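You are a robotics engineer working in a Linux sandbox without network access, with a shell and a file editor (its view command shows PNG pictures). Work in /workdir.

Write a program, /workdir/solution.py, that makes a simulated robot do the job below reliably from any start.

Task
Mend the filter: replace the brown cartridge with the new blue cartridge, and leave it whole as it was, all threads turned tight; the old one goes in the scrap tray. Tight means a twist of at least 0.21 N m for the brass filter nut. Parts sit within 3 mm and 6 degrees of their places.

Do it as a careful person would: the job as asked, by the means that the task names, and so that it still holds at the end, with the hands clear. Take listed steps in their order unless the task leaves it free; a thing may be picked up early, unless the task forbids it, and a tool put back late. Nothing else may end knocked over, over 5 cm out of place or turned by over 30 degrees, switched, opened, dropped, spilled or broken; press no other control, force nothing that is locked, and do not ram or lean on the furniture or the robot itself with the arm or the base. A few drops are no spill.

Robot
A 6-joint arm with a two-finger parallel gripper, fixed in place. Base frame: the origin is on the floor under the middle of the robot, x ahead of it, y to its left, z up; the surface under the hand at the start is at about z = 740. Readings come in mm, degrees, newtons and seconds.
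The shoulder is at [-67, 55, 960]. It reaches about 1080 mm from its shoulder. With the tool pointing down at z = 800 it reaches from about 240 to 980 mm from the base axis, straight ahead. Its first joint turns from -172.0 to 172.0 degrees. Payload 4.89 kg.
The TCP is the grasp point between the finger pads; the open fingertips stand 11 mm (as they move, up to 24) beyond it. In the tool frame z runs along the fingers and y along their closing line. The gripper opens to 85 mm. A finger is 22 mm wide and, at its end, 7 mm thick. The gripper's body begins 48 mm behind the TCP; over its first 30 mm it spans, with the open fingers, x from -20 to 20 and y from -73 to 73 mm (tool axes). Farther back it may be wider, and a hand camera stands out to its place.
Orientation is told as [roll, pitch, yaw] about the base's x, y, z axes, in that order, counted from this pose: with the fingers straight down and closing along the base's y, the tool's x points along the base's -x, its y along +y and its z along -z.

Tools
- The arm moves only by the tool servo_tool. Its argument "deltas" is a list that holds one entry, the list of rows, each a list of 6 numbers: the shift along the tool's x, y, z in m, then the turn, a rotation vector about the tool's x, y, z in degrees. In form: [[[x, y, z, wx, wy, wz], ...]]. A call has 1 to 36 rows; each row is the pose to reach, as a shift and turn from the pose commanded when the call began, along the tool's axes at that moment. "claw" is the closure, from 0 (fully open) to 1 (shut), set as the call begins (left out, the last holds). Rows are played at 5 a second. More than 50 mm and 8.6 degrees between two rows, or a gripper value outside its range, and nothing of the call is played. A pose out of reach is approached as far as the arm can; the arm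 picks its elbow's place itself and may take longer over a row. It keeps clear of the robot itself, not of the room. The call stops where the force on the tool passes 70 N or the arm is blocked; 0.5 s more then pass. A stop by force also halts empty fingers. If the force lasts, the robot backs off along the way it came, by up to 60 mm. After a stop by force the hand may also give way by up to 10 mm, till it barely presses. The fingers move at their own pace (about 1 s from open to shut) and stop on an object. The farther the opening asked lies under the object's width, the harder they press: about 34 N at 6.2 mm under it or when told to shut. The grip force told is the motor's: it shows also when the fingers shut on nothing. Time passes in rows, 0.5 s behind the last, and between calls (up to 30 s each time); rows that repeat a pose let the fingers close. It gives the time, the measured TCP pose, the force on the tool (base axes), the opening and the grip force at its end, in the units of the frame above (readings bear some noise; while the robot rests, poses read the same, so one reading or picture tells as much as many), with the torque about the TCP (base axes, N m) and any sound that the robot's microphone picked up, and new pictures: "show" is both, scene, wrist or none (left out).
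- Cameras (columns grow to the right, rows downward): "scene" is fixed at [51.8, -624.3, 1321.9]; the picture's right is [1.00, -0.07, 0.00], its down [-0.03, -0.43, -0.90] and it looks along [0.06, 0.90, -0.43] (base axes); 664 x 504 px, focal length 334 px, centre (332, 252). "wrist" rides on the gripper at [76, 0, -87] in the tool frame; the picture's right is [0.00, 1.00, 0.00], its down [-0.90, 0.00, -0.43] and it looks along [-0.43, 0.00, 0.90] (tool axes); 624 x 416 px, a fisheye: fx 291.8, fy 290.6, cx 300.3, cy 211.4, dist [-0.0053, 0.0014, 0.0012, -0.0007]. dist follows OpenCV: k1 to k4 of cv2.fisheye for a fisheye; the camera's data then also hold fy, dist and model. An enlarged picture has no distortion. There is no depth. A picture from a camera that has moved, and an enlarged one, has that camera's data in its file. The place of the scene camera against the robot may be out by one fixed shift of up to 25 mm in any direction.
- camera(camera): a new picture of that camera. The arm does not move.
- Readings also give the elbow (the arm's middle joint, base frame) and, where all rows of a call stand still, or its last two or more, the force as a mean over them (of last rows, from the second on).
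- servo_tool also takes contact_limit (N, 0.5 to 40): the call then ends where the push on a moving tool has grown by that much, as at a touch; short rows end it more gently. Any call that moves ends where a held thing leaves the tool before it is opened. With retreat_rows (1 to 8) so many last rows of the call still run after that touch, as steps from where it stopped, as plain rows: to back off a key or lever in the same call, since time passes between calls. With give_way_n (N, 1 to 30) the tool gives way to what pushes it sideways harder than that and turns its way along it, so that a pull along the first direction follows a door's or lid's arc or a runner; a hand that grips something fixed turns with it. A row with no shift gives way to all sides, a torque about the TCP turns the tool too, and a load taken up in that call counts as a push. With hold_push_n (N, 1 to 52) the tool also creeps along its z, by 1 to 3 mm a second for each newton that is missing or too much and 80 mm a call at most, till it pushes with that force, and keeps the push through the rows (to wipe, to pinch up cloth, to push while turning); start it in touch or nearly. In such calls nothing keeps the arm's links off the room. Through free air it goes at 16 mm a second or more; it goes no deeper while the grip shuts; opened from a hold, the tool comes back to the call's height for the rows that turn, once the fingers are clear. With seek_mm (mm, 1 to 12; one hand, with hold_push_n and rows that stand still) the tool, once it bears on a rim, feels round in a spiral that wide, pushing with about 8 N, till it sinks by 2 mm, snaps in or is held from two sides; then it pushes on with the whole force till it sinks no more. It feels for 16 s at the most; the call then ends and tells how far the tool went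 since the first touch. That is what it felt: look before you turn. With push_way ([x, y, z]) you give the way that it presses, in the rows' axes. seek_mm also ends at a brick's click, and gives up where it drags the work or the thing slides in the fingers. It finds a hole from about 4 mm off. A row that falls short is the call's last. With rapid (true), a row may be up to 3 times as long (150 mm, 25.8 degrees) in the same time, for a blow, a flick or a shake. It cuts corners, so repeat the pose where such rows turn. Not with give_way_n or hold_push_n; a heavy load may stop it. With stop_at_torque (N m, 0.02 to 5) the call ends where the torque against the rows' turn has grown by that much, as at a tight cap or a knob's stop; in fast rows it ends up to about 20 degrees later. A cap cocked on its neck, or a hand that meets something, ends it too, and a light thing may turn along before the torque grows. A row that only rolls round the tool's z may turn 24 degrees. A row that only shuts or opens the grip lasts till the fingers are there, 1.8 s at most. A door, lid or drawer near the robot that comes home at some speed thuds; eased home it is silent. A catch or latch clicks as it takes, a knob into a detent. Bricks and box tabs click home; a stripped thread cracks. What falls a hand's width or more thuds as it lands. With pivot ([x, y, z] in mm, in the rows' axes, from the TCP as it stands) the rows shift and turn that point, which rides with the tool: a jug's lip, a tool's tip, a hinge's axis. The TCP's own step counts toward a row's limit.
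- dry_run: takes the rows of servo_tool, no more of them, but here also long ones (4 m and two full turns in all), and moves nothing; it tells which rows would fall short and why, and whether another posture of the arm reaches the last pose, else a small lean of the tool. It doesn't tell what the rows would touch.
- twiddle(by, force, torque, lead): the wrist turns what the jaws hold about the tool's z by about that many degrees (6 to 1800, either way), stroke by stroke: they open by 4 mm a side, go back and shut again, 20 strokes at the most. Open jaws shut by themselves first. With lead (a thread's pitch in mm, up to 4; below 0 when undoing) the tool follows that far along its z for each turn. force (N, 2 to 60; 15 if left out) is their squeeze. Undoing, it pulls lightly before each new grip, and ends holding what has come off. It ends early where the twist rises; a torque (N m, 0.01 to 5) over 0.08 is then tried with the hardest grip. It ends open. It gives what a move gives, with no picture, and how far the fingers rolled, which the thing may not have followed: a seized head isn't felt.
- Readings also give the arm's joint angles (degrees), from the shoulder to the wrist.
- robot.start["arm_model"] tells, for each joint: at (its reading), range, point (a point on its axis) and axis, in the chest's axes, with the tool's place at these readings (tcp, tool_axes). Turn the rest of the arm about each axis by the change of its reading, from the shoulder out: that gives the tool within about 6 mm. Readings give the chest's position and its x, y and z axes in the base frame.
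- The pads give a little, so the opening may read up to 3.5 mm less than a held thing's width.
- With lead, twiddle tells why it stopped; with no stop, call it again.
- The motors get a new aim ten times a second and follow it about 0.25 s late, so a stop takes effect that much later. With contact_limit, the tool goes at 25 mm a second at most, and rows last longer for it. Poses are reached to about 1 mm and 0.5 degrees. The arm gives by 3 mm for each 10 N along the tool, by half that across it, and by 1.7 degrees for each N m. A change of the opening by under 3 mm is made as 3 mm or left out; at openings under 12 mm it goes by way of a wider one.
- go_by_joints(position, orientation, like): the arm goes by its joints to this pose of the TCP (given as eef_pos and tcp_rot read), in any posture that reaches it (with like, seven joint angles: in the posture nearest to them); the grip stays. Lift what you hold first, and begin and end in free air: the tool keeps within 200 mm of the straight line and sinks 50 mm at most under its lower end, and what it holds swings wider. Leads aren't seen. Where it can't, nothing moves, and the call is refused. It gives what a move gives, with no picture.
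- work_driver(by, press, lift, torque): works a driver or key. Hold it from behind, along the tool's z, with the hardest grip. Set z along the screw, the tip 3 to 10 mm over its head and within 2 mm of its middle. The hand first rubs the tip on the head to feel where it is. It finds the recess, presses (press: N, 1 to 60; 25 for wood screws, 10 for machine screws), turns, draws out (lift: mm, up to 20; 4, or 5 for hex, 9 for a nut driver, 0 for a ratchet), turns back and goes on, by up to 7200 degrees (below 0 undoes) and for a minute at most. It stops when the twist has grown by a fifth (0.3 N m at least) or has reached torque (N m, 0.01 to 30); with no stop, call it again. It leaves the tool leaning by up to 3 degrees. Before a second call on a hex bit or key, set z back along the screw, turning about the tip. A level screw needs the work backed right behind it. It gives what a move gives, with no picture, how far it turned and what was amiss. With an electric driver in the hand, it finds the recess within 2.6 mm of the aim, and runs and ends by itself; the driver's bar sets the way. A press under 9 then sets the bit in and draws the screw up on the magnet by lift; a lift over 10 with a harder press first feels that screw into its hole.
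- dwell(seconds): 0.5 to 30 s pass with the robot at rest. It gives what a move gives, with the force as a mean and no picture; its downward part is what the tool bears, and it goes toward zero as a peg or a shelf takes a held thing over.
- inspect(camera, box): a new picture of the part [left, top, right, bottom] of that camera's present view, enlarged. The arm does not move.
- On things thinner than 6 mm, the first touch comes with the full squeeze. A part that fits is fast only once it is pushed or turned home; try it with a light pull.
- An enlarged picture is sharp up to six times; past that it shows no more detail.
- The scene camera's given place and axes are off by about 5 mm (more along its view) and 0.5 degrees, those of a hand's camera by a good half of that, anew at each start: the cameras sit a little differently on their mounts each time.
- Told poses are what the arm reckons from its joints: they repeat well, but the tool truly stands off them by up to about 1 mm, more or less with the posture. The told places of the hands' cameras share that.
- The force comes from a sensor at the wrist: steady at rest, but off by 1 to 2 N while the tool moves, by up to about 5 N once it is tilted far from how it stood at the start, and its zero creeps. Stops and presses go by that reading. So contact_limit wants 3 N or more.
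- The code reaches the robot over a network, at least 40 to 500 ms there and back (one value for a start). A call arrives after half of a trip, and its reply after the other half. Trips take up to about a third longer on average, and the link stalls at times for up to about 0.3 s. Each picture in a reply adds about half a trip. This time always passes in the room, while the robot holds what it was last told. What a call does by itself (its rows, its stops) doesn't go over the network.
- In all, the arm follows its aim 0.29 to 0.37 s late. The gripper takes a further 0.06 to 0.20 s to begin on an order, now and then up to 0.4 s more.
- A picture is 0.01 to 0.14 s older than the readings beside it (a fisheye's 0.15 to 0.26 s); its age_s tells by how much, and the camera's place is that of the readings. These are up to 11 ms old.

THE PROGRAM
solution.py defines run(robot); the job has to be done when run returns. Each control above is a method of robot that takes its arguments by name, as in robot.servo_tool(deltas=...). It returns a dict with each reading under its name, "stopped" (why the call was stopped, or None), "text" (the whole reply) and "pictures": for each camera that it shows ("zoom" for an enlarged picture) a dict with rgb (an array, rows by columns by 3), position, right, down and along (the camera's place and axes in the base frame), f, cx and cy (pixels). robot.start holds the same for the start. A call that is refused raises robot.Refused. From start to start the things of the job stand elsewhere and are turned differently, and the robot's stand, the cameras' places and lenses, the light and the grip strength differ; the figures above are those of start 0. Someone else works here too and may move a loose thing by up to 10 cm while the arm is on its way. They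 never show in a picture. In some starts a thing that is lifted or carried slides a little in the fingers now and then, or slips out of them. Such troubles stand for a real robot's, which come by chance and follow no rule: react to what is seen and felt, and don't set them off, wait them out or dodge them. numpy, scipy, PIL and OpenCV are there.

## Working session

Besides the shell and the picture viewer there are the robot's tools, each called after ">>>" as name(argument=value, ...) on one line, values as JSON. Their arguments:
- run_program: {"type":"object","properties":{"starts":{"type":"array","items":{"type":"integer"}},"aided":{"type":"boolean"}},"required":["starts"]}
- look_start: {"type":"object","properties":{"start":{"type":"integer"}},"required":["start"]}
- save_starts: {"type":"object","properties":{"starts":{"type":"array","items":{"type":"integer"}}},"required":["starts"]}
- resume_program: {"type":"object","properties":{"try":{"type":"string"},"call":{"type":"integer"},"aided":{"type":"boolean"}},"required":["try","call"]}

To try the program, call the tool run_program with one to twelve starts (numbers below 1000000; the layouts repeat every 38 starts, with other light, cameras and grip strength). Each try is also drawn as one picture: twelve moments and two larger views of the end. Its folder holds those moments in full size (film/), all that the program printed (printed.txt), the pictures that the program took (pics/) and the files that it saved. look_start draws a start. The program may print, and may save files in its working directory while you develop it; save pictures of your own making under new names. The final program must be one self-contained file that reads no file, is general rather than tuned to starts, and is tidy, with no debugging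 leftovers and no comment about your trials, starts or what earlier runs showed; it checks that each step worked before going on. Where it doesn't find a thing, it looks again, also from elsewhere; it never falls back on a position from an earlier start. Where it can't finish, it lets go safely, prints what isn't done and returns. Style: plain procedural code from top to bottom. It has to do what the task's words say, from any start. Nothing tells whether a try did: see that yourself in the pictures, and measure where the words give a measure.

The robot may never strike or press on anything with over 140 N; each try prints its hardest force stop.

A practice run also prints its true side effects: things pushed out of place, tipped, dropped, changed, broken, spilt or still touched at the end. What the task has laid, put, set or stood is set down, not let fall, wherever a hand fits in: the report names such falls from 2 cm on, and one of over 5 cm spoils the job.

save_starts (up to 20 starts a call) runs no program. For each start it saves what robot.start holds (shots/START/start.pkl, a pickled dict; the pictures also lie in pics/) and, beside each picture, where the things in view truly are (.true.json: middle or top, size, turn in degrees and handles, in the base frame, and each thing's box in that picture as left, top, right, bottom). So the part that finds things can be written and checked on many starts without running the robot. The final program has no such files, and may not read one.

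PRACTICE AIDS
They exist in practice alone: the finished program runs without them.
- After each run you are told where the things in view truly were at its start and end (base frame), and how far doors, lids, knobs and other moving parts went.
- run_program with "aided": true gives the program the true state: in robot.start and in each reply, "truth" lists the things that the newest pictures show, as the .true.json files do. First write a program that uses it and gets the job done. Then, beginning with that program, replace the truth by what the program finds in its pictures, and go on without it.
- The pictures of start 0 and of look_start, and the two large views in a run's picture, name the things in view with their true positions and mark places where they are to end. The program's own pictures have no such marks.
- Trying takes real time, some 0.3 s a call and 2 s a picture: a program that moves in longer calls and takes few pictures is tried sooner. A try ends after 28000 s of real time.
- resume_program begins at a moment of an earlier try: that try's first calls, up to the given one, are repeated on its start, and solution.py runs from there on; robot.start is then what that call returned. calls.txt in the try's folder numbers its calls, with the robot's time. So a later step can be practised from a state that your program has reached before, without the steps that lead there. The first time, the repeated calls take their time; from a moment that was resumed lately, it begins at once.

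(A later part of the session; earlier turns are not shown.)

View /workdir/runs/011_start1/film.png

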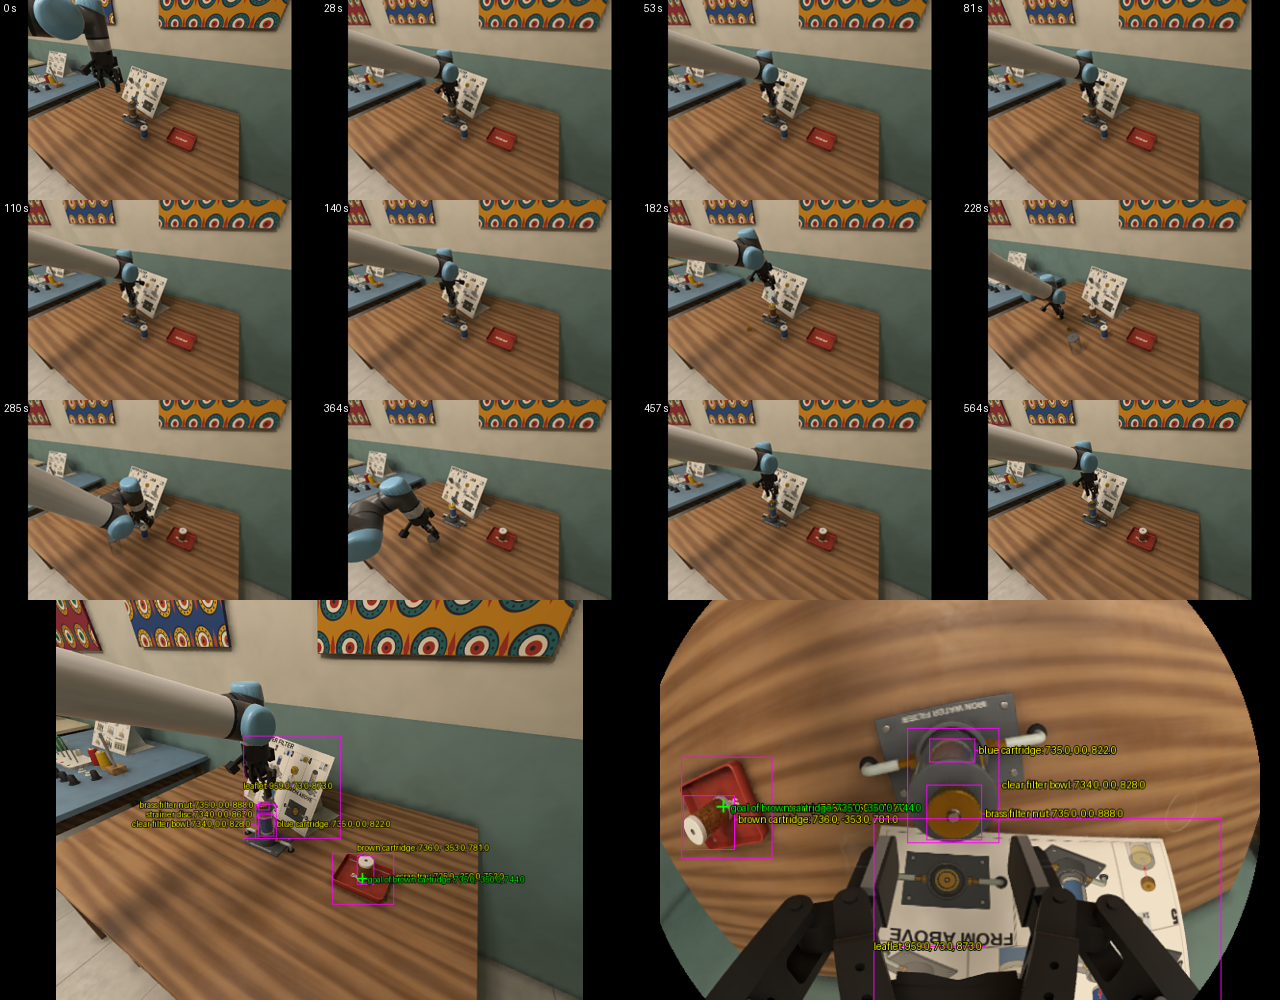

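```bash
cd /workdir && grep -E "FIT|SPOT|CAL|Done|Trying|Stopped|dry" runs/011_start1/printed.txt | sed -e 's/fit_part<//' | cut -c1-200
```

```text
   SPOT brass/(7, 11) [735.   5. 740.] 0.48
   SPOT brass/(7, 11) [720. -30. 740.] 0.17
   SPOT brass/(7, 11) [735.   5. 740.] 0.55
   SPOT blue/(20,) [ 655. -145.  740.] 0.79
   SPOT red/(25, 40, 52) [ 735. -380.  740.] 0.78
   FIT measure_filter<measure_filter<run top [735.06   3.63 897.98] d [ 0.06 -1.37  2.38] swing 0.00 found 0.99 cpu 0.1 true brass fil [735.0, 0.0, 888.0] tilt 0
   FIT measure_filter<measure_filter<run top [734.71   3.21 895.69] d [-0.17 -0.45 -0.11] swing 0.00 found 1.00 cpu 0.0 true brass fil [735.0, 0.0, 888.0] tilt 0
   FIT measure_filter<measure_filter<run top [733.63  -0.73 895.41] d [-0.79 -3.33 -0.58] swing 0.00 found 0.98 cpu 0.0 true brass fil [735.0, 0.0, 888.0] tilt 0
   FIT measure_filter<measure_filter<run top [735.44   0.47 896.58] d [ 0.21 -0.08  0.41] swing 0.00 found 0.97 cpu 0.0 true brass fil [735.0, 0.0, 888.0] tilt 0
   FIT measure_filter<measure_filter<run top [735.18   0.46 897.19] d [-0.07 -0.05 -0.06] swing 0.00 found 0.96 cpu 0.0 true brass fil [735.0, 0.0, 888.0] tilt 0
   CAL mount [-1.81 -0.36  1.62  0.11 -0.28 -0.06] rod [735.27   0.5  740.1 ] heading -11.018316712132835 board pts 5550
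   FIT see_standing<hover_over<locate top [735.22   0.7  896.09] d [-0.05  0.2   0.39] swing 0.00 found 0.98 cpu 0.0 true brass fil [735.0, 0.0, 888.0] tilt 0
   FIT see_held<lift<bring top [735.77   0.75 934.26] d [1.01 0.04 1.16] swing 1.09 found 0.99 cpu 0.0 true brass fil [735.0, 0.0, 927.0] tilt 0
   SPOT blue/(20,) [ 654.  -146.   740.1] 0.98
   FIT see_held<stand_down<park top [584.86  79.69 932.94] d [ 0.01 -0.12 -0.02] swing 0.58 found 1.00 cpu 0.0 true brass fil [584.0, 79.0, 926.0] tilt 1
   FIT see_standing<stand_down<park top [584.81  79.02 754.28] d [ 0.01 -0.38 -0.25] swing 0.00 found 1.00 cpu 0.0 true brass fil [584.0, 79.0, 747.0] tilt 0
Done: take off the nut.
   FIT see_standing<hover_over<locate top [735.24   0.78 881.45] d [-0.02  0.28  0.35] swing 0.00 found 0.88 cpu 0.0 true clear fil [735.0, 0.0, 828.0] tilt 0
   FIT see_held<lift<bring top [ 735.65    0.97 1023.12] d [0.18 0.23 0.22] swing 0.06 found 0.96 cpu 0.0 true clear fil [735.0, 0.0, 970.0] tilt 0
   SPOT blue/(20,) [ 659.  -147.   740.1] 0.12
   SPOT brass/(8, 12) [580.81  75.02 740.1 ] 0.95
   FIT see_held<stand_down<park top [ 500.52  -70.14 1023.49] d [ 0.05 -0.22 -0.13] swing 0.00 found 0.99 cpu 0.0 true clear fil [500.0, -71.0, 971.0] tilt 0
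   FIT see_standing<stand_down<park top [499.3  -70.54 844.72] d [-0.12 -0.56 -0.26] swing 0.00 found 1.00 cpu 0.0 true clear fil [499.0, -71.0, 792.0] tilt 0
Done: take off the bowl.
   FIT see_standing<hover_over<locate top [735.33   0.73 875.06] d [ 0.06  0.23 -0.04] swing 0.00 found 0.92 cpu 0.0 true strainer  [735.0, 0.0, 867.0] tilt 0
   FIT see_held<lift<bring top [734.86   0.15 932.92] d [ 0.   -0.19 -0.48] swing 0.05 found 0.90 cpu 0.0 true strainer  [734.0, 0.0, 925.0] tilt 0
   SPOT blue/(20,) [ 653.  -147.   740.1] 0.99
   SPOT brass/(8, 12) [585.81  80.02 740.1 ] 0.95
   SPOT grey/(10, 17, 24) [627.3   -8.54 740.1 ] 0.18
   FIT see_held<stand_down<park top [640.05 234.78 934.24] d [-0.09 -0.08 -0.07] swing 0.03 found 0.92 cpu 0.0 true strainer  [640.0, 235.0, 927.0] tilt 0
   FIT see_standing<stand_down<park top [639.37 235.46 755.97] d [-0.32  0.24  0.43] swing 0.00 found 0.99 cpu 0.0 true strainer  [639.0, 235.0, 748.0] tilt 0
Done: take off the strainer disc.
   FIT see_standing<hover_over<locate top [735.59   0.24 858.55] d [ 0.32 -0.26 -0.55] swing 0.00 found 0.94 cpu 0.0 true brown car [735.0, 0.0, 822.0] tilt 0
   FIT see_held<lift<bring top [735.96   0.2  992.26] d [ 0.48 -0.22 -0.34] swing 0.10 found 0.98 cpu 0.0 true brown car [736.0, 0.0, 955.0] tilt 0
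   FIT see_held<stand_down<discard top [ 736.95 -351.41  993.81] d [ 0.12 -0.08 -0.05] swing 0.02 found 0.97 cpu 0.0 true brown car [736.0, -352.0, 956.0] tilt 0
   FIT see_standing<stand_down<discard top [ 737.04 -352.35  819.09] d [-0.11  0.66  0.08] swing 0.00 found 0.99 cpu 0.0 true brown car [736.0, -353.0, 781.0] tilt 0
Done: put the brown cartridge in the scrap tray.
   SPOT blue/(20,) [ 655.  -145.   740.1] 0.78
   SPOT brass/(8, 12) [596.81  73.02 740.1 ] 0.17
   SPOT grey/(10, 17, 24) [ 621.3  -140.54  740.1 ] 0.20
   SPOT brass/(11, 15, 19.5) [650.37 192.46 740.1 ] 0.07
   SPOT blue/(20,) [ 655.  -145.   740.1] 0.78
   FIT see_standing<hover_over<locate top [ 654.3  -146.09  814.73] d [-0.7  -1.09 -0.37] swing 0.00 found 1.00 cpu 0.1 true blue cart [653.0, -146.0, 777.0] tilt 0
   FIT see_standing<grasp<bring top [ 654.19 -145.86  814.55] d [-0.11  0.23 -0.55] swing 0.00 found 0.99 cpu 0.0 true blue cart [653.0, -146.0, 777.0] tilt 0
   FIT see_held<lift<bring top [ 653.6  -145.93  992.8 ] d [-0.39 -0.2  -0.5 ] swing 0.11 found 0.99 cpu 0.0 true blue cart [653.0, -147.0, 955.0] tilt 0
   FIT see_held<thread_on<bring top [734.92   0.41 992.25] d [ 0.06  0.05 -0.15] swing 0.01 found 0.97 cpu 0.0 true blue cart [735.0, 0.0, 955.0] tilt 0
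   FIT see_standing<thread_on<bring top [735.29  -0.04 858.5 ] d [ 0.03 -0.54 -0.6 ] swing 0.00 found 0.94 cpu 0.0 true blue cart [735.0, 0.0, 822.0] tilt 0
Done: fit the blue cartridge.
   SPOT brass/(8, 12) [584.81  79.02 740.1 ] 0.96
   SPOT grey/(10, 17, 24) [627.3   51.46 740.1 ] 0.18
   SPOT brass/(11, 15, 19.5) [638.37 234.46 740.1 ] 0.97
   SPOT brass/(11, 15, 19.5) [638.37 234.46 740.1 ] 0.97
   FIT see_standing<hover_over<locate top [639.55 235.27 756.12] d [1.18 0.81 0.02] swing 0.00 found 0.99 cpu 0.0 true strainer  [639.0, 235.0, 748.0] tilt 0
   FIT see_standing<grasp<bring top [639.72 235.48 755.76] d [ 0.17  0.21 -0.34] swing 0.00 found 0.99 cpu 0.0 true strainer  [639.0, 235.0, 748.0] tilt 0
   FIT see_held<lift<bring top [639.26 234.03 933.59] d [ 0.2   0.05 -0.71] swing 0.09 found 0.92 cpu 0.0 true strainer  [639.0, 234.0, 926.0] tilt 0
   FIT see_held<thread_on<bring top [735.64   0.13 933.6 ] d [ 0.18 -0.44  0.2 ] swing 0.15 found 0.91 cpu 0.0 true strainer  [735.0, 0.0, 926.0] tilt 0
   FIT see_standing<thread_on<bring top [734.42   0.65 874.95] d [-0.85  0.15 -0.15] swing 0.00 found 0.91 cpu 0.0 true strainer  [734.0, 0.0, 867.0] tilt 0
Done: refit the strainer disc.
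   SPOT brass/(8, 12) [580.81  78.02 740.1 ] 0.96
   SPOT grey/(10, 17, 24) [498.3  -71.54 740.1 ] 0.98
   SPOT grey/(10, 17, 24) [498.3  -71.54 740.1 ] 0.98
   FIT see_standing<hover_over<locate top [499.1  -70.62 844.98] d [ 0.8   0.91 -0.12] swing 0.00 found 1.00 cpu 0.0 true clear fil [499.0, -71.0, 792.0] tilt 0
   FIT see_standing<grasp<bring top [499.24 -70.5  844.81] d [ 0.14  0.12 -0.29] swing 0.00 found 1.00 cpu 0.0 true clear fil [499.0, -71.0, 792.0] tilt 0
   FIT see_held<lift<bring top [ 499.02  -70.57 1022.57] d [ 0.26 -0.26 -0.53] swing 0.04 found 1.00 cpu 0.0 true clear fil [499.0, -71.0, 970.0] tilt 0
   FIT see_held<thread_on<bring top [ 735.55    0.29 1023.03] d [0.33 0.17 0.07] swing 0.06 found 0.96 cpu 0.0 true clear fil [735.0, 0.0, 970.0] tilt 0
   FIT see_standing<thread_on<bring top [734.68   0.35 881.76] d [-0.59 -0.14  0.66] swing 0.00 found 0.95 cpu 0.0 true clear fil [734.0, 0.0, 828.0] tilt 0
Done: refit the bowl.
   SPOT brass/(8, 12) [582.81  80.02 740.1 ] 0.95
   SPOT brass/(8, 12) [582.81  80.02 740.1 ] 0.95
   FIT see_standing<hover_over<locate top [584.85  79.07 754.27] d [ 2.04 -0.95 -0.43] swing 0.00 found 1.00 cpu 0.0 true brass fil [584.0, 79.0, 747.0] tilt 0
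   FIT see_standing<grasp<bring top [582.64  85.07 757.12] d [-2.21  6.    2.42] swing 0.00 found 0.23 cpu 0.0 true brass fil [631.0, 58.0, 747.0] tilt 0
Trying again: the nut has been moved.
   SPOT brass/(8, 12) [628.85  57.07 740.1 ] 0.96
   SPOT brass/(8, 12) [628.85  57.07 740.1 ] 0.96
   FIT see_standing<hover_over<locate top [631.6   57.63 754.12] d [ 2.74  0.57 -0.58] swing 0.00 found 1.00 cpu 0.0 true brass fil [631.0, 58.0, 747.0] tilt 0
   FIT see_standing<grasp<bring top [631.67  58.   754.6 ] d [ 0.07  0.37 -0.1 ] swing 0.00 found 1.00 cpu 0.0 true brass fil [631.0, 58.0, 747.0] tilt 0
   FIT see_held<lift<bring top [630.59  57.66 932.65] d [ 0.07  0.06 -0.15] swing 0.27 found 1.00 cpu 0.0 true brass fil [630.0, 57.0, 926.0] tilt 0
   FIT see_held<thread_on<screw_on top [735.9   -0.03 932.89] d [ 0.41  0.11 -0.46] swing 0.24 found 1.00 cpu 0.0 true brass fil [735.0, -1.0, 926.0] tilt 0
   FIT see_standing<thread_on<screw_on top [735.31   0.61 903.69] d [0.05 0.11 0.59] swing 0.00 found 0.99 cpu 0.0 true brass fil [735.0, 0.0, 896.0] tilt 0
   FIT see_standing<hover_over<locate top [735.55   0.56 903.3 ] d [0.29 0.06 0.2 ] swing 0.00 found 0.99 cpu 0.0 true brass fil [735.0, 0.0, 896.0] tilt 0
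   FIT see_standing<screw_on<bring top [735.42   0.64 895.88] d [0.15 0.14 0.18] swing 0.00 found 0.98 cpu 0.0 true brass fil [735.0, 0.0, 888.0] tilt 0
Done: screw the nut tight.
```

>>> run_program(starts=[7,4,8,21], aided=true)

```text
start 7: the program ran to its end; ended at 632 s after 313 calls; force stops 0; side effects: none; picture: runs/012_start7/film.png
truly, at the start (base frame, mm): blue cartridge middle [683.0, 477.0, 777.0], turned 133.0 degrees; strainer disc middle [661.0, 661.0, 867.0], turned -45.0 degrees; clear filter bowl middle [661.0, 661.0, 828.0], turned -45.0 degrees; brass filter nut middle [661.0, 661.0, 888.0], turned -45.0 degrees; brown cartridge middle [661.0, 661.0, 822.0], turned -45.0 degrees; scrap top [812.0, 446.0, 744.0], turned 56.0 degrees
truly, at the end (base frame, mm): blue cartridge middle [661.0, 662.0, 822.0], turned 133.0 degrees; clear filter bowl middle [661.0, 661.0, 828.0], turned -34.0 degrees; brass filter nut middle [661.0, 661.0, 888.0], turned -146.0 degrees; brown cartridge middle [814.0, 447.0, 781.0], turned -62.0 degrees; scrap top [812.0, 446.0, 744.0], turned 56.0 degrees; leaflet middle [747.0, 866.0, 873.0], turned -37.0 degrees; scrap tray middle [812.0, 446.0, 752.0], turned 56.0 degrees
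.0 g52.1/0.0
#295 589.8 roll<regrip_nut<tighten p[661.4, 662.3, 908.3] r[-0.2, 0.0, -160.7] F[-0.5, -0.1, -0.3] Tz-0.02 g52.1/0.0
#296 591.6 set_opening<close_on<centre_on_nut p[661.6, 662.6, 908.6] r[-0.2, 0.0, -160.8] F[-0.65, -0.01, -0.06] Tz0.01 g31.7/45.8
#297 600.5 roll<tighten<screw_on p[661.4, 662.7, 906.9] r[-0.3, 0.3, -120.7] F[-0.2, 0.1, 0.0] Tz0.0 g31.7/44.8
#298 602.1 set_opening<release<regrip_nut p[661.4, 662.7, 907.0] r[-0.3, 0.3, -120.7] F[-0.22, -0.11, -0.01] Tz-0.01 g52.3/0.0
#299 606.3 roll<regrip_nut<tighten p[661.3, 662.4, 906.6] r[-0.2, 0.1, -160.7] F[-0.3, -0.5, 0.0] Tz-0.01 g52.3/0.0
#300 608.1 set_opening<close_on<centre_on_nut p[661.4, 662.4, 906.8] r[-0.2, 0.1, -160.8] F[-0.14, -0.58, 0.13] Tz0.0 g31.9/44.9
#301 614.1 roll<tighten<screw_on p[661.0, 662.2, 905.8] r[0.1, 0.5, -41.6] F[-1.3, -0.8, 0.2] Tz-0.15 g31.9/44.4 stopped in row 27: the torque grew by the amount asked; the commanded pose is now the measured one
#302 615.5 roll<creep_tight<tighten p[661.0, 662.2, 905.8] r[0.1, 0.5, -44.3] F[0.8, -1.0, -0.2] Tz0.16 g31.9/44.6
#303 616.9 roll<creep_tight<tighten p[661.0, 662.2, 905.7] r[0.1, 0.5, -47.8] F[2.3, 1.6, -0.1] Tz0.27 g31.9/44.9
#304 618.3 roll<creep_tight<tighten p[661.0, 662.2, 905.7] r[0.1, 0.5, -51.1] F[-0.9, -1.7, 0.1] Tz0.29 g31.9/44.4
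#305 619.8 roll<creep_tight<tighten p[661.1, 662.2, 905.7] r[0.1, 0.5, -54.4] F[-0.4, -0.8, 0.8] Tz0.29 g31.9/45.1
#306 621.2 roll<creep_tight<tighten p[661.0, 662.2, 905.6] r[0.1, 0.6, -58.3] F[-1.4, -1.0, 1.1] Tz0.26 g31.9/44.2
#307 622.6 roll<creep_tight<tighten p[661.0, 662.2, 905.6] r[0.1, 0.6, -61.9] F[-1.6, -1.4, 0.9] Tz0.22 g31.7/44.9
#308 624.0 roll<creep_tight<tighten p[661.0, 662.2, 905.5] r[0.1, 0.6, -65.4] F[0.2, 0.0, 0.3] Tz0.1 g31.2/44.7
#309 625.6 set_opening<release<tighten p[661.0, 662.2, 905.6] r[0.1, 0.6, -65.9] F[-0.15, -0.29, 0.04] Tz-0.01 g52.1/0.0
#310 627.8 screw_on<bring<run p[661.3, 662.1, 951.4] r[0.1, 0.7, -65.9] F[-0.2, -0.4, -0.3] Tz-0.01 g52.1/0.0
#311 630.1 roll<screw_on<bring p[661.0, 661.7, 951.6] r[0.6, -0.1, 39.3] F[-0.4, -0.2, -0.1] Tz-0.02 g52.1/0.0
#312 pic close_up<see_standing<screw_on
   FIT fit_part<see_standing<screw_on<bring top [661.96 662.3  894.89] d [ 0.28  0.04 -0.41] swing 0.00 found 0.99 cpu 0.0 true brass fil [661.0, 661.0, 888.0] tilt 0
The nut is down and took 0.29 N m.
Done: screw the nut tight.
The filter is mended.
#313 631.8 let_go<run<run p[661.0, 661.7, 951.6] r[0.6, -0.1, 39.2] F[-0.62, -0.18, -0.11] Tz-0.01 g52.1/0.0

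start 4: the program ran to its end; ended at 573 s after 299 calls; force stops 0; side effects: none; picture: runs/012_start4/film.png
truly, at the start (base frame, mm): blue cartridge middle [913.0, -269.0, 777.0], turned 40.0 degrees; clear filter bowl middle [900.0, -185.0, 828.0], turned -180.0 degrees; brass filter nut middle [900.0, -185.0, 888.0], turned -180.0 degrees; brown cartridge middle [900.0, -185.0, 822.0], turned 180.0 degrees; scrap top [620.0, -148.0, 744.0], turned 86.0 degrees; scrap tray middle [620.0, -148.0, 752.0], turned 86.0 degrees
truly, at the end (base frame, mm): blue cartridge middle [899.0, -185.0, 822.0], turned 70.0 degrees; clear filter bowl middle [900.0, -186.0, 828.0], turned -179.0 degrees; brass filter nut middle [900.0, -185.0, 888.0], turned 99.0 degrees; brown cartridge middle [618.0, -152.0, 781.0], turned 172.0 degrees; scrap top [620.0, -148.0, 744.0], turned 86.0 degrees; leaflet middle [946.0, -433.0, 873.0], turned -174.0 degrees; scrap tray middle [620.0, -148.0, 752.0], turned 86.0 degrees
.7 set_opening<close_on<centre_on_nut p[900.0, -184.9, 909.6] r[-0.2, 0.1, 138.4] F[-0.32, -0.12, 0.08] Tz0.01 g31.5/40.2
#282 541.8 roll<tighten<screw_on p[900.2, -185.0, 908.4] r[-0.1, 0.1, 178.8] F[-1.0, -1.4, 0.0] Tz0.01 g31.5/39.6
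#283 543.3 set_opening<release<regrip_nut p[900.2, -185.0, 908.4] r[-0.1, 0.1, 178.8] F[-0.9, -0.12, -0.07] Tz0.01 g52.8/0.0
#284 547.4 roll<regrip_nut<tighten p[900.2, -184.8, 908.0] r[0.1, 0.1, 138.8] F[-0.9, 0.1, 0.4] Tz0.0 g52.5/0.1
#285 549.1 set_opening<close_on<centre_on_nut p[900.1, -185.0, 908.2] r[0.1, 0.1, 138.8] F[-1.0, -0.32, 0.44] Tz0.01 g31.8/39.5
#286 555.3 roll<tighten<screw_on p[900.1, -184.6, 907.3] r[0.0, 0.0, -116.2] F[-1.6, 0.3, 0.6] Tz-0.12 g31.8/39.6 stopped in row 29: the torque grew by the amount asked; the commanded pose is now the measured one
#287 556.6 roll<creep_tight<tighten p[900.1, -184.6, 907.3] r[0.0, 0.0, -119.1] F[-1.4, 0.0, 0.5] Tz0.13 g31.8/39.9
#288 557.9 roll<creep_tight<tighten p[900.1, -184.6, 907.3] r[0.0, 0.0, -122.4] F[1.1, -0.8, 0.4] Tz0.18 g31.8/40.0
#289 559.2 roll<creep_tight<tighten p[900.1, -184.6, 907.3] r[0.0, 0.0, -125.9] F[-2.3, 0.4, 1.0] Tz0.24 g31.8/39.9
#290 560.5 roll<creep_tight<tighten p[900.1, -184.7, 907.2] r[0.0, 0.0, -129.1] F[0.7, -1.1, 0.0] Tz0.28 g31.8/39.3
#291 561.9 roll<creep_tight<tighten p[900.2, -184.6, 907.2] r[0.0, 0.0, -132.7] F[-0.9, -0.3, 0.8] Tz0.38 g31.8/39.6
#292 563.2 roll<creep_tight<tighten p[900.3, -184.5, 907.2] r[-0.1, 0.0, -136.2] F[-0.9, -0.4, -0.7] Tz0.23 g31.8/40.3
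#293 564.5 roll<creep_tight<tighten p[900.3, -184.5, 907.2] r[-0.1, 0.1, -139.9] F[-1.8, -0.1, 1.6] Tz0.24 g31.5/40.1
#294 565.8 roll<creep_tight<tighten p[900.5, -184.4, 907.0] r[-0.2, 0.1, -143.4] F[-0.3, -0.3, 0.4] Tz0.09 g31.5/39.9
#295 567.3 set_opening<release<tighten p[900.4, -184.4, 907.0] r[-0.2, 0.1, -144.0] F[-0.96, -0.17, 0.1] Tz0.0 g52.5/0.1
#296 569.3 screw_on<bring<run p[900.1, -184.9, 951.7] r[-0.2, 0.1, -144.0] F[-0.7, 0.1, -0.2] Tz-0.01 g52.5/0.2
#297 571.6 roll<screw_on<bring p[900.1, -184.9, 951.6] r[0.0, 0.0, -21.3] F[-0.8, -0.5, -0.1] Tz-0.01 g52.5/0.0
#298 pic close_up<see_standing<screw_on
   FIT fit_part<see_standing<screw_on<bring top [ 900.24 -184.05  895.34] d [-0.21  0.36  0.14] swing 0.00 found 0.95 cpu 0.0 true brass fil [900.0, -185.0, 888.0] tilt 0
The nut is down and took 0.28 N m.
Done: screw the nut tight.
The filter is mended.
#299 572.9 let_go<run<run p[900.1, -184.9, 951.5] r[0.0, 0.0, -21.4] F[-0.88, -0.35, -0.13] Tz-0.02 g52.5/0.1

start 8: the program ran to its end; ended at 653 s after 317 calls; force stops 0; side effects: none; picture: runs/012_start8/film.png
truly, at the start (base frame, mm): blue cartridge middle [777.0, 632.0, 777.0], turned -137.0 degrees; strainer disc middle [661.0, 590.0, 867.0], turned -45.0 degrees; clear filter bowl middle [661.0, 590.0, 828.0], turned -45.0 degrees; brass filter nut middle [661.0, 590.0, 888.0], turned -45.0 degrees; brown cartridge middle [661.0, 590.0, 822.0], turned -45.0 degrees; scrap top [909.0, 343.0, 744.0], turned -45.0 degrees
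truly, at the end (base frame, mm): blue cartridge middle [661.0, 590.0, 822.0], turned -152.0 degrees; strainer disc middle [661.0, 591.0, 867.0], turned -38.0 degrees; clear filter bowl middle [661.0, 591.0, 828.0], turned -44.0 degrees; brass filter nut middle [661.0, 590.0, 888.0], turned -153.0 degrees; brown cartridge middle [910.0, 343.0, 781.0], turned -75.0 degrees; scrap top [909.0, 343.0, 744.0], turned -45.0 degrees; leaflet middle [747.0, 883.0, 873.0], turned -40.0 degrees; scrap tray middle [909.0, 343.0, 752.0], turned -45.0 degrees
1.2] Tz0.03 g31.9/36.5
#299 607.8 set_opening<release<regrip_nut p[661.4, 589.8, 907.0] r[-0.2, -0.2, -124.9] F[-0.23, -0.77, 1.3] Tz0.0 g52.8/0.2
#300 612.3 roll<regrip_nut<tighten p[661.5, 589.5, 907.1] r[0.2, 0.0, -164.5] F[-0.6, 0.1, 1.4] Tz-0.02 g52.8/0.3
#301 614.2 set_opening<close_on<centre_on_nut p[661.4, 589.8, 907.2] r[0.1, 0.0, -164.6] F[-0.86, 0.21, 1.39] Tz-0.01 g31.7/36.7
#302 622.0 roll<tighten<screw_on p[661.6, 589.7, 906.0] r[0.1, 0.0, -124.6] F[-0.8, -0.4, 1.3] Tz-0.02 g31.7/36.6
#303 623.6 set_opening<release<regrip_nut p[661.6, 589.6, 906.0] r[0.1, 0.0, -124.6] F[-1.02, 0.02, 1.33] Tz-0.03 g52.3/0.0
#304 628.0 roll<regrip_nut<tighten p[661.7, 589.6, 905.9] r[0.2, 0.0, -164.9] F[-0.9, -0.2, 1.0] Tz-0.01 g52.8/0.1
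#305 629.9 set_opening<close_on<centre_on_nut p[661.3, 589.9, 906.1] r[0.2, 0.0, -165.0] F[-1.31, -0.53, 1.24] Tz-0.02 g31.7/37.0
#306 636.1 roll<tighten<screw_on p[661.4, 590.6, 905.3] r[0.1, 0.0, -62.8] F[0.2, 0.9, 1.2] Tz-0.14 g30.5/37.0 stopped in row 27: the torque grew by the amount asked; the commanded pose is now the measured one
#307 637.6 roll<creep_tight<tighten p[661.5, 590.6, 905.3] r[0.1, 0.0, -64.8] F[-0.5, 0.8, 1.6] Tz0.14 g30.5/36.8
#308 639.2 roll<creep_tight<tighten p[661.5, 590.7, 905.3] r[0.1, 0.0, -68.3] F[-1.0, -1.4, 0.8] Tz0.19 g30.5/36.5
#309 640.7 roll<creep_tight<tighten p[661.5, 590.7, 905.3] r[0.1, 0.0, -71.8] F[0.5, 1.2, 1.8] Tz0.2 g30.5/36.9
#310 642.2 roll<creep_tight<tighten p[661.6, 590.7, 905.3] r[0.1, 0.0, -75.2] F[-0.6, 1.0, 1.4] Tz0.28 g30.5/36.7
#311 643.7 roll<creep_tight<tighten p[661.6, 590.8, 905.3] r[0.1, 0.0, -78.8] F[-1.3, -0.7, 2.0] Tz0.36 g30.5/36.6
#312 645.2 roll<creep_tight<tighten p[661.7, 590.9, 905.3] r[0.0, 0.0, -81.8] F[-1.8, -0.1, 2.2] Tz0.44 g30.5/36.7
#313 646.9 set_opening<release<tighten p[661.7, 590.8, 905.3] r[0.0, 0.1, -83.0] F[-0.61, 0.5, 1.19] Tz-0.02 g52.3/0.1
#314 649.0 screw_on<bring<run p[661.1, 589.8, 951.4] r[0.1, 0.1, -83.0] F[-0.9, -0.6, 0.8] Tz-0.05 g52.3/0.2
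#315 651.3 roll<screw_on<bring p[661.0, 589.9, 951.5] r[0.1, 0.0, 35.4] F[0.0, -0.4, 1.1] Tz0.01 g52.3/0.0
#316 pic close_up<see_standing<screw_on
   FIT fit_part<see_standing<screw_on<bring top [661.84 590.16 894.8 ] d [ 0.09  0.1  -0.1 ] swing 0.00 found 0.99 cpu 0.0 true brass fil [661.0, 590.0, 888.0] tilt 0
The nut is down and took 0.36 N m.
Done: screw the nut tight.
The filter is mended.
#317 653.0 let_go<run<run p[661.0, 589.9, 951.5] r[0.1, 0.0, 35.3] F[-0.01, -0.35, 1.01] Tz0.01 g52.3/0.0

start 21: the program ran to its end; ended at 469 s after 245 calls; force stops 0; side effects: none; picture: runs/012_start21/film.png
truly, at the start (base frame, mm): blue cartridge middle [433.0, 369.0, 777.0], turned 32.0 degrees; clear filter bowl middle [484.0, 626.0, 828.0], turned -45.0 degrees; brass filter nut middle [484.0, 626.0, 888.0], turned -45.0 degrees; brown cartridge middle [484.0, 626.0, 822.0], turned -45.0 degrees; scrap top [655.0, 438.0, 744.0], turned 5.0 degrees
truly, at the end (base frame, mm): blue cartridge middle [484.0, 626.0, 822.0], turned 32.0 degrees; strainer disc middle [485.0, 626.0, 867.0], turned -45.0 degrees; clear filter bowl middle [131.0, 758.0, 769.0], turned -133.0 degrees; brass filter nut middle [325.0, 565.0, 747.0], turned -118.0 degrees; brown cartridge middle [656.0, 440.0, 781.0], turned -69.0 degrees; scrap top [655.0, 438.0, 744.0], turned 5.0 degrees
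te
   SPOT brass/(8, 12) [323.56 564.28 739.5 ] 0.93
   SPOT grey/(10, 17, 24) [139.91 734.71 739.5 ] 0.70
   SPOT grey/(10, 17, 24) [141.91 733.71 739.5 ] 0.70
#228 440.0 travel<hover_over<locate p[140.6, 733.4, 939.1] r[0.2, -14.9, 45.3] F[0.8, -0.1, 0.2] Tz0.02 g85.3/0.0
#229 443.4 hover_over<locate<grasp p[142.9, 734.2, 881.3] r[0.2, -15.0, 45.4] F[0.4, -0.5, 0.2] Tz0.02 g85.3/0.0
#230 pic close_up<see_standing<hover_over
   FIT fit_part<see_standing<hover_over<locate top [130.95 722.14 843.93] d [-10.95 -11.57  -0.57] swing 0.00 found 0.25 cpu 0.0 true clear fil [131.0, 758.0, 769.0] tilt 90
#231 445.4 travel<lookout<locate p[142.9, 734.0, 939.6] r[0.2, -15.0, 45.4] F[0.4, -0.4, -0.1] Tz-0.01 g85.3/0.1
#232 447.6 travel<lookout<locate p[80.0, 651.3, 1069.6] r[-0.3, -15.2, 17.4] F[1.1, -0.2, -0.1] Tz0.01 g85.3/0.2
#233 pic look<lookout<locate
   SPOT brass/(8, 12) [322.56 563.28 739.5 ] 0.94
   SPOT grey/(10, 17, 24) [ 80.91 744.71 739.5 ] 0.35
   SPOT grey/(10, 17, 24) [ 78.91 745.71 739.5 ] 0.36
#235 450.5 travel<hover_over<locate p[78.7, 745.6, 939.5] r[0.1, -14.9, 45.5] F[0.9, -0.2, 0.5] Tz0.02 g85.3/0.0
#236 453.9 hover_over<locate<grasp p[78.8, 745.3, 880.4] r[0.1, -14.9, 45.5] F[1.1, -0.8, 0.5] Tz0.05 g85.3/0.1
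#237 pic close_up<see_standing<hover_over
   FIT fit_part<see_standing<hover_over<locate top [ 90.5  734.34 848.3 ] d [ 11.59 -11.37   3.8 ] swing 0.00 found 0.35 cpu 0.0 true clear fil [131.0, 758.0, 769.0] tilt 90
#238 455.9 travel<lookout<locate p[78.5, 745.0, 939.8] r[0.1, -14.9, 45.5] F[1.4, 0.2, 0.0] Tz0.0 g85.3/0.1
#239 459.1 travel<lookout<locate p[127.3, 505.0, 1119.1] r[-0.1, -15.3, 67.3] F[1.0, -0.2, -0.1] Tz0.02 g85.3/0.1
#240 pic look<lookout<locate
   SPOT brass/(8, 12) [321.56 562.28 739.5 ] 0.94
   SPOT grey/(10, 17, 24) [ 95.91 723.71 739.5 ] 0.57
   SPOT grey/(10, 17, 24) [ 94.91 723.71 739.5 ] 0.53
#242 462.8 travel<hover_over<locate p[95.3, 722.7, 938.6] r[0.0, -14.7, 45.7] F[0.9, -0.1, 0.3] Tz0.01 g85.3/0.1
#243 466.2 hover_over<locate<grasp p[95.0, 723.8, 880.6] r[-0.3, -15.1, 45.3] F[1.1, -0.4, 0.4] Tz0.03 g85.3/0.0
#244 pic close_up<see_standing<hover_over
   FIT fit_part<see_standing<hover_over<locate top [ 94.41 736.47 843.08] d [-0.5  12.76 -1.42] swing 0.00 found 0.25 cpu 0.0 true clear fil [131.0, 758.0, 769.0] tilt 90
Stopped: the bowl was not found standing. Not done: refit the bowl; screw the nut tight.
#245 468.8 let_go<run<run p[94.9, 723.8, 939.6] r[-0.3, -15.1, 45.3] F[0.8, -0.5, -0.4] Tz0.01 g85.3/0.0
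```

```bash
cd /workdir && grep -n -E "Done|Trying|Stopped|dry" runs/012_start*/printed.txt | grep -v Done | cut -c1-200; awk '/Done: refit the strainer/{f=1} f' runs/012_start21/printed.txt | sed -e 's/fit_part<//' | cut -c1-230 | head -42
```

```text
runs/012_start21/printed.txt:266:Trying again: the bowl slipped out of the fingers.
runs/012_start21/printed.txt:319:Stopped: the bowl was not found standing. Not done: refit the bowl; screw the nut tight.
runs/012_start7/printed.txt:107:Trying again: the bowl slipped out of the fingers.
runs/012_start7/printed.txt:153:Trying again: the strainer disc slipped out of the fingers.
runs/012_start8/printed.txt:151:Trying again: the strainer disc slipped out of the fingers.
runs/012_start8/printed.txt:202:Trying again: the brown cartridge slipped out of the fingers.
runs/012_start8/printed.txt:246:#188 dry would fall short: row 2 (row 2: joint 3 at its end (1 is at the shoulder); short by 31.0 mm and 0.0 degrees; no clear po
Done: refit the strainer disc.
#193 386.2 travel<lookout<locate p[484.1, 625.8, 939.3] r[0.0, 0.5, 45.6] F[0.5, -0.2, -0.5] Tz-0.03 g65.5/0.1
#194 389.2 travel<lookout<locate p[192.6, 661.3, 968.3] r[-0.4, -15.0, 67.4] F[0.7, -0.4, 0.9] Tz0.01 g65.5/0.1
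#195 pic look<lookout<locate
   SPOT brass/(8, 12) [320.56 564.28 739.5 ] 0.94
   SPOT grey/(10, 17, 24) [203.22 688.03 739.5 ] 0.99
   SPOT grey/(10, 17, 24) [203.22 688.03 739.5 ] 0.99
#197 391.5 travel<hover_over<locate p[202.7, 688.0, 939.8] r[0.0, -14.9, 45.3] F[0.4, -0.2, 0.3] Tz0.01 g85.3/0.0
#198 394.9 hover_over<locate<grasp p[203.1, 688.4, 880.7] r[0.0, -14.9, 45.8] F[0.4, 0.4, 0.2] Tz0.02 g85.3/0.0
#199 pic close_up<see_standing<hover_over
   FIT see_standing<hover_over<locate top [204.27 689.14 844.33] d [ 1.05  1.1  -0.17] swing 0.00 found 1.00 cpu 0.0 true clear fil [205.0, 689.0, 792.0] tilt 0
#200 396.4 settle<grasp<bring p[204.8, 689.5, 867.1] r[0.0, -14.9, 45.8] F[0.6, -0.2, 0.4] Tz0.02 g85.3/0.0
#201 397.7 settle<grasp<bring p[203.8, 688.3, 867.2] r[0.4, -15.2, 45.7] F[0.8, -0.3, 0.4] Tz0.01 g85.3/0.0
#202 398.9 settle<grasp<bring p[204.7, 689.6, 867.0] r[0.0, -14.9, 45.8] F[0.8, -0.9, 0.6] Tz0.03 g85.3/0.0
#203 400.1 settle<grasp<bring p[203.5, 689.4, 868.2] r[-0.3, -15.3, 45.9] F[0.7, 0.0, 0.4] Tz0.0 g85.3/0.0
#204 403.3 grasp<bring<run p[204.6, 688.5, 835.4] r[0.0, -14.9, 45.8] F[0.4, 0.1, 0.1] Tz0.0 g85.3/0.0
#205 pic close_up<see_standing<grasp
   FIT see_standing<grasp<bring top [204.27 689.12 844.24] d [-0.   -0.02 -0.26] swing 0.00 found 1.00 cpu 0.0 true clear fil [205.0, 689.0, 792.0] tilt 0
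#206 405.5 set_opening<close_on<grasp p[204.6, 688.6, 835.7] r[0.0, -14.9, 45.8] F[0.45, 0.17, 0.73] Tz0.02 g58.0/41.2
#207 409.2 lift<bring<run p[204.8, 688.6, 1013.2] r[0.0, -14.9, 45.8] F[0.5, -0.2, -0.3] Tz0.0 g46.4/0.0 heard: thud stopped in row 16: the held thing left the tool; the commanded pose is now the measured one
Trying again: the bowl slipped out of the fingers.
#208 411.0 set_opening<back_off<bring p[204.8, 688.6, 1013.4] r[0.0, -14.9, 45.8] F[0.44, -0.27, -0.28] Tz0.0 g85.3/0.1
#209 412.2 back_off<bring<run p[204.8, 688.6, 1013.4] r[0.0, -14.9, 45.8] F[0.4, -0.28, -0.29] Tz0.01 g85.3/0.0
#210 413.6 roll<back_off<bring p[204.8, 688.7, 1013.4] r[-5.7, -13.8, 69.3] F[0.8, -0.7, -0.1] Tz0.01 g85.3/0.1
#211 415.0 travel<lookout<locate p[192.8, 660.9, 969.0] r[-0.3, -15.0, 66.9] F[0.6, 0.0, 0.5] Tz0.03 g85.3/0.1
#212 pic look<lookout<locate
   SPOT brass/(8, 12) [322.56 566.28 739.5 ] 0.96
   SPOT grey/(10, 17, 24) [116.91 726.71 739.5 ] 0.55
   SPOT grey/(10, 17, 24) [116.91 726.71 739.5 ] 0.55
#214 417.4 travel<hover_over<locate p[117.0, 726.9, 940.3] r[0.0, -14.9, 45.7] F[0.6, 0.3, 0.4] Tz0.0 g85.3/0.1
#215 420.9 hover_over<locate<grasp p[117.1, 726.6, 880.5] r[0.0, -14.9, 45.8] F[0.7, -0.6, 0.5] Tz0.03 g85.3/0.1
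#216 pic close_up<see_standing<hover_over
   FIT see_standing<hover_over<locate top [109.07 727.62 845.73] d [-7.84  0.92  1.23] swing 0.00 found 0.35 cpu 0.0 true clear fil [131.0, 758.0, 769.0] tilt 90
#217 422.9 travel<lookout<locate p[117.2, 726.2, 939.2] r[0.0, -14.9, 45.7] F[0.5, -0.1, -0.2] Tz-0.01 g85.3/0.0
#218 425.1 travel<lookout<locate p[177.2, 623.5, 1069.1] r[0.2, -15.4, 66.8] F[0.2, 0.3, 0.4] Tz-0.01 g85.3/0.0
#219 pic look<lookout<locate
   SPOT brass/(8, 12) [321.56 565.28 739.5 ] 0.95
   SPOT grey/(10, 17, 24) [103.91 740.71 739.5 ] 0.53
   SPOT grey/(10, 17, 24) [104.91 738.71 739.5 ] 0.53
#221 428.2 travel<hover_over<locate p[105.0, 738.1, 938.9] r[-0.1, -14.6, 45.8] F[0.7, -0.2, 0.6] Tz0.02 g85.3/0.1
#222 431.7 hover_over<locate<grasp p[104.5, 738.9, 880.6] r[-0.3, -15.0, 45.8] F[0.9, -0.1, 0.5] Tz0.01 g85.3/0.3
#223 pic close_up<see_standing<hover_over
```

View /workdir/runs/012_start21/film.png

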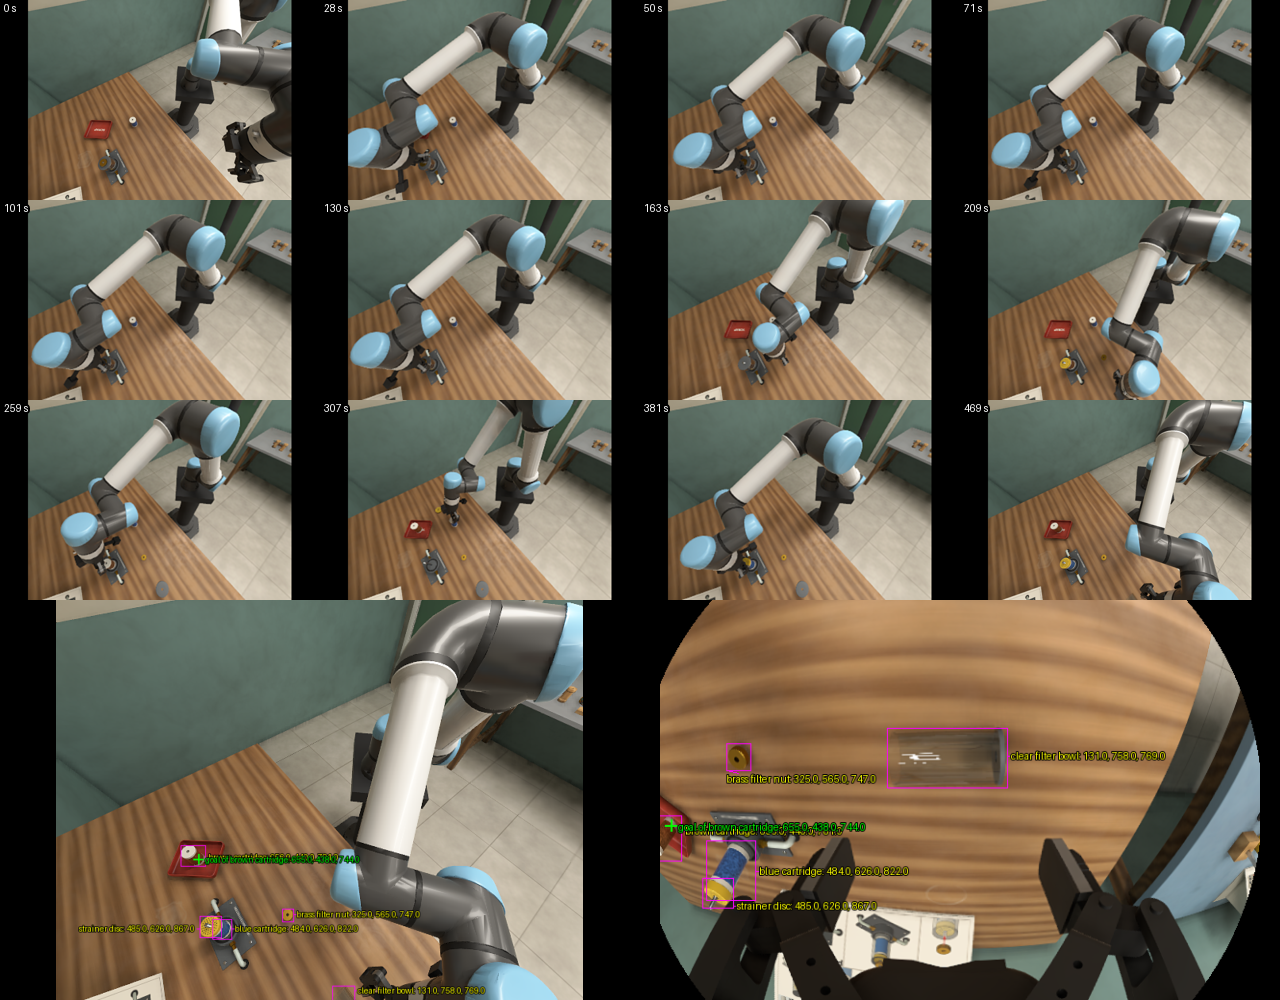

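```bash
cd /workdir && for s in 7 8; do grep -B4 -A7 "slipped" runs/012_start$s/printed.txt | sed -e 's/fit_part<//' -e 's/; the commanded pose is now the measured one//' | cut -c1-210; echo ======; done
```

```text
#87 177.8 settle<grasp<bring p[661.7, 662.3, 904.1] r[-0.2, -15.0, 38.9] F[0.0, -0.1, 0.5] Tz0.0 g85.2/0.0
#88 181.1 grasp<bring<run p[661.3, 662.5, 871.3] r[0.3, -14.8, 38.8] F[0.6, 0.4, 0.1] Tz-0.02 g85.2/0.1
#89 183.1 set_opening<close_on<grasp p[661.3, 662.5, 871.6] r[0.3, -14.8, 38.7] F[0.43, 0.43, 0.37] Tz-0.03 g57.6/44.8
#90 187.7 feel_to<lift<bring p[661.1, 662.4, 969.5] r[0.3, -14.8, 38.8] F[0.4, 0.1, -0.5] Tz0.01 g46.3/0.0 stopped in row 21: the held thing left the tool
Trying again: the bowl slipped out of the fingers.
#91 189.5 set_opening<back_off<bring p[661.1, 662.4, 969.5] r[0.3, -14.8, 38.8] F[0.58, 0.11, -0.64] Tz0.01 g85.2/0.1
#92 190.8 back_off<bring<run p[661.1, 662.4, 969.5] r[0.3, -14.8, 38.7] F[0.6, 0.15, -0.64] Tz0.01 g85.2/0.1
#93 192.0 roll<back_off<bring p[661.1, 662.4, 969.5] r[0.3, -14.8, 38.7] F[0.5, 0.0, -0.5] Tz0.01 g85.2/0.3
#95 193.4 travel<hover_over<locate p[662.0, 661.8, 940.1] r[-0.2, -15.0, 39.4] F[0.5, 0.2, 0.4] Tz0.0 g85.2/0.0
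#96 195.5 hover_over<locate<grasp p[661.6, 662.7, 916.1] r[-0.2, -15.0, 38.9] F[0.6, 0.2, 0.4] Tz0.0 g85.2/0.0
#97 pic close_up<see_standing<hover_over
   FIT see_standing<hover_over<locate top [660.82 662.07 881.06] d [-0.86 -0.19  0.36] swing 0.00 found 0.83 cpu 0.0 true clear fil [661.0, 661.0, 828.0] tilt 0
--
#126 250.1 feel_to<lift<bring p[661.3, 661.9, 942.0] r[-0.1, 0.1, 39.3] F[0.3, 0.1, 0.3] Tz-0.02 g43.7/45.0
#127 pic close_up<see_held<lift
   FIT see_held<lift<bring top [661.64 661.52 932.49] d [ 0.11 -0.55 -0.81] swing 0.10 found 0.96 cpu 0.0 true strainer  [661.0, 660.0, 925.0] tilt 0
#128 253.4 travel<park<bring p[359.5, 612.0, 943.5] r[0.1, -0.1, 38.8] F[-0.1, 0.3, 0.1] Tz0.02 g32.4/0.1 heard: thud stopped in row 12: the held thing left the tool
Trying again: the strainer disc slipped out of the fingers.
#129 255.2 set_opening<back_off<bring p[359.4, 612.1, 943.8] r[0.2, 0.0, 38.8] F[0.1, 0.08, 0.12] Tz0.01 g66.5/0.1
#130 256.4 back_off<bring<run p[359.4, 612.1, 943.8] r[0.2, 0.0, 38.8] F[0.09, 0.07, 0.14] Tz0.01 g66.5/0.0
#131 257.6 roll<back_off<bring p[359.4, 612.2, 943.8] r[0.1, 0.0, 52.4] F[0.5, 0.5, -0.2] Tz-0.02 g66.5/0.0
#132 259.1 travel<lookout<locate p[341.5, 587.6, 969.3] r[0.0, -14.9, 52.9] F[1.0, 0.7, 0.0] Tz-0.01 g66.5/0.1
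#133 pic look<lookout<locate
   SPOT blue/(20,) [681.  478.  739.7] 0.89
   SPOT brass/(8, 12) [496.63 711.98 739.7 ] 0.96
======
#121 pic close_up<see_held<stand_down
   FIT see_held<stand_down<park top [719.95 384.45 933.62] d [ 0.34  0.32 -0.08] swing 0.04 found 0.94 cpu 0.0 true strainer  [719.0, 385.0, 927.0] tilt 0
#122 248.2 stand_down<park<bring p[720.0, 385.3, 878.9] r[-0.1, 0.0, 35.2] F[-0.6, -0.3, 1.4] Tz0.02 g43.2/35.8
#123 251.2 stand_down<park<bring p[719.7, 385.0, 831.3] r[-0.1, 0.0, 35.2] F[-0.2, -0.6, 1.2] Tz-0.03 g32.4/0.1 stopped in row 11: the held thing left the tool
Trying again: the strainer disc slipped out of the fingers.
#124 253.1 set_opening<back_off<bring p[719.7, 385.0, 831.0] r[-0.1, 0.0, 35.2] F[-0.23, -0.74, 1.39] Tz-0.03 g66.5/0.0
#125 256.4 back_off<bring<run p[719.6, 385.2, 939.8] r[-0.1, 0.0, 35.2] F[-0.6, -0.5, 0.0] Tz-0.01 g66.5/0.0
#126 257.7 roll<back_off<bring p[719.6, 385.3, 939.7] r[-0.1, 0.0, 20.3] F[-0.2, -0.3, 0.2] Tz-0.02 g66.5/0.1
#127 259.2 travel<lookout<locate p[691.8, 374.7, 969.1] r[0.1, -14.8, 20.3] F[-0.1, -0.5, 0.4] Tz0.0 g66.5/0.1
#128 pic look<lookout<locate
   SPOT blue/(20,) [780.  639.  739.3] 0.99
   SPOT brass/(8, 12) [567.13 449.57 739.3 ] 0.59
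--
#157 319.6 feel_to<lift<bring p[661.8, 590.9, 991.1] r[0.1, -15.0, 35.1] F[0.0, -0.8, -1.0] Tz-0.02 g41.3/36.5
#158 pic close_up<see_held<lift
   FIT see_held<lift<bring top [661.7  590.93 991.61] d [ 0.21  0.24 -0.39] swing 0.18 found 0.97 cpu 0.0 true brown car [661.0, 591.0, 955.0] tilt 0
#159 322.8 travel<lookout<find_tray p[819.3, 368.5, 992.7] r[-0.2, -15.0, 17.5] F[-0.5, -0.8, 0.4] Tz0.02 g29.5/0.0 heard: thud stopped in row 10: the held thing left the tool
Trying again: the brown cartridge slipped out of the fingers.
#160 324.7 set_opening<back_off<bring p[819.3, 368.5, 992.9] r[-0.3, -15.1, 17.5] F[-0.26, -0.83, 0.47] Tz0.03 g65.5/0.0
#161 326.0 back_off<bring<run p[819.3, 368.5, 992.9] r[-0.3, -15.1, 17.5] F[-0.31, -0.83, 0.46] Tz0.02 g65.5/0.1
#162 327.3 roll<back_off<bring p[819.3, 368.6, 992.9] r[-0.3, -15.1, 17.0] F[-0.6, -0.9, 0.7] Tz0.02 g65.5/0.0
#163 328.8 travel<lookout<locate p[789.8, 360.2, 969.2] r[0.2, -14.9, 16.4] F[-0.6, -1.3, -0.1] Tz0.03 g65.5/0.0
#164 pic look<lookout<locate
   SPOT blue/(20,) [776.  635.  739.3] 0.96
   SPOT brass/(8, 12) [694.13 378.57 739.3 ] 0.03
======
```

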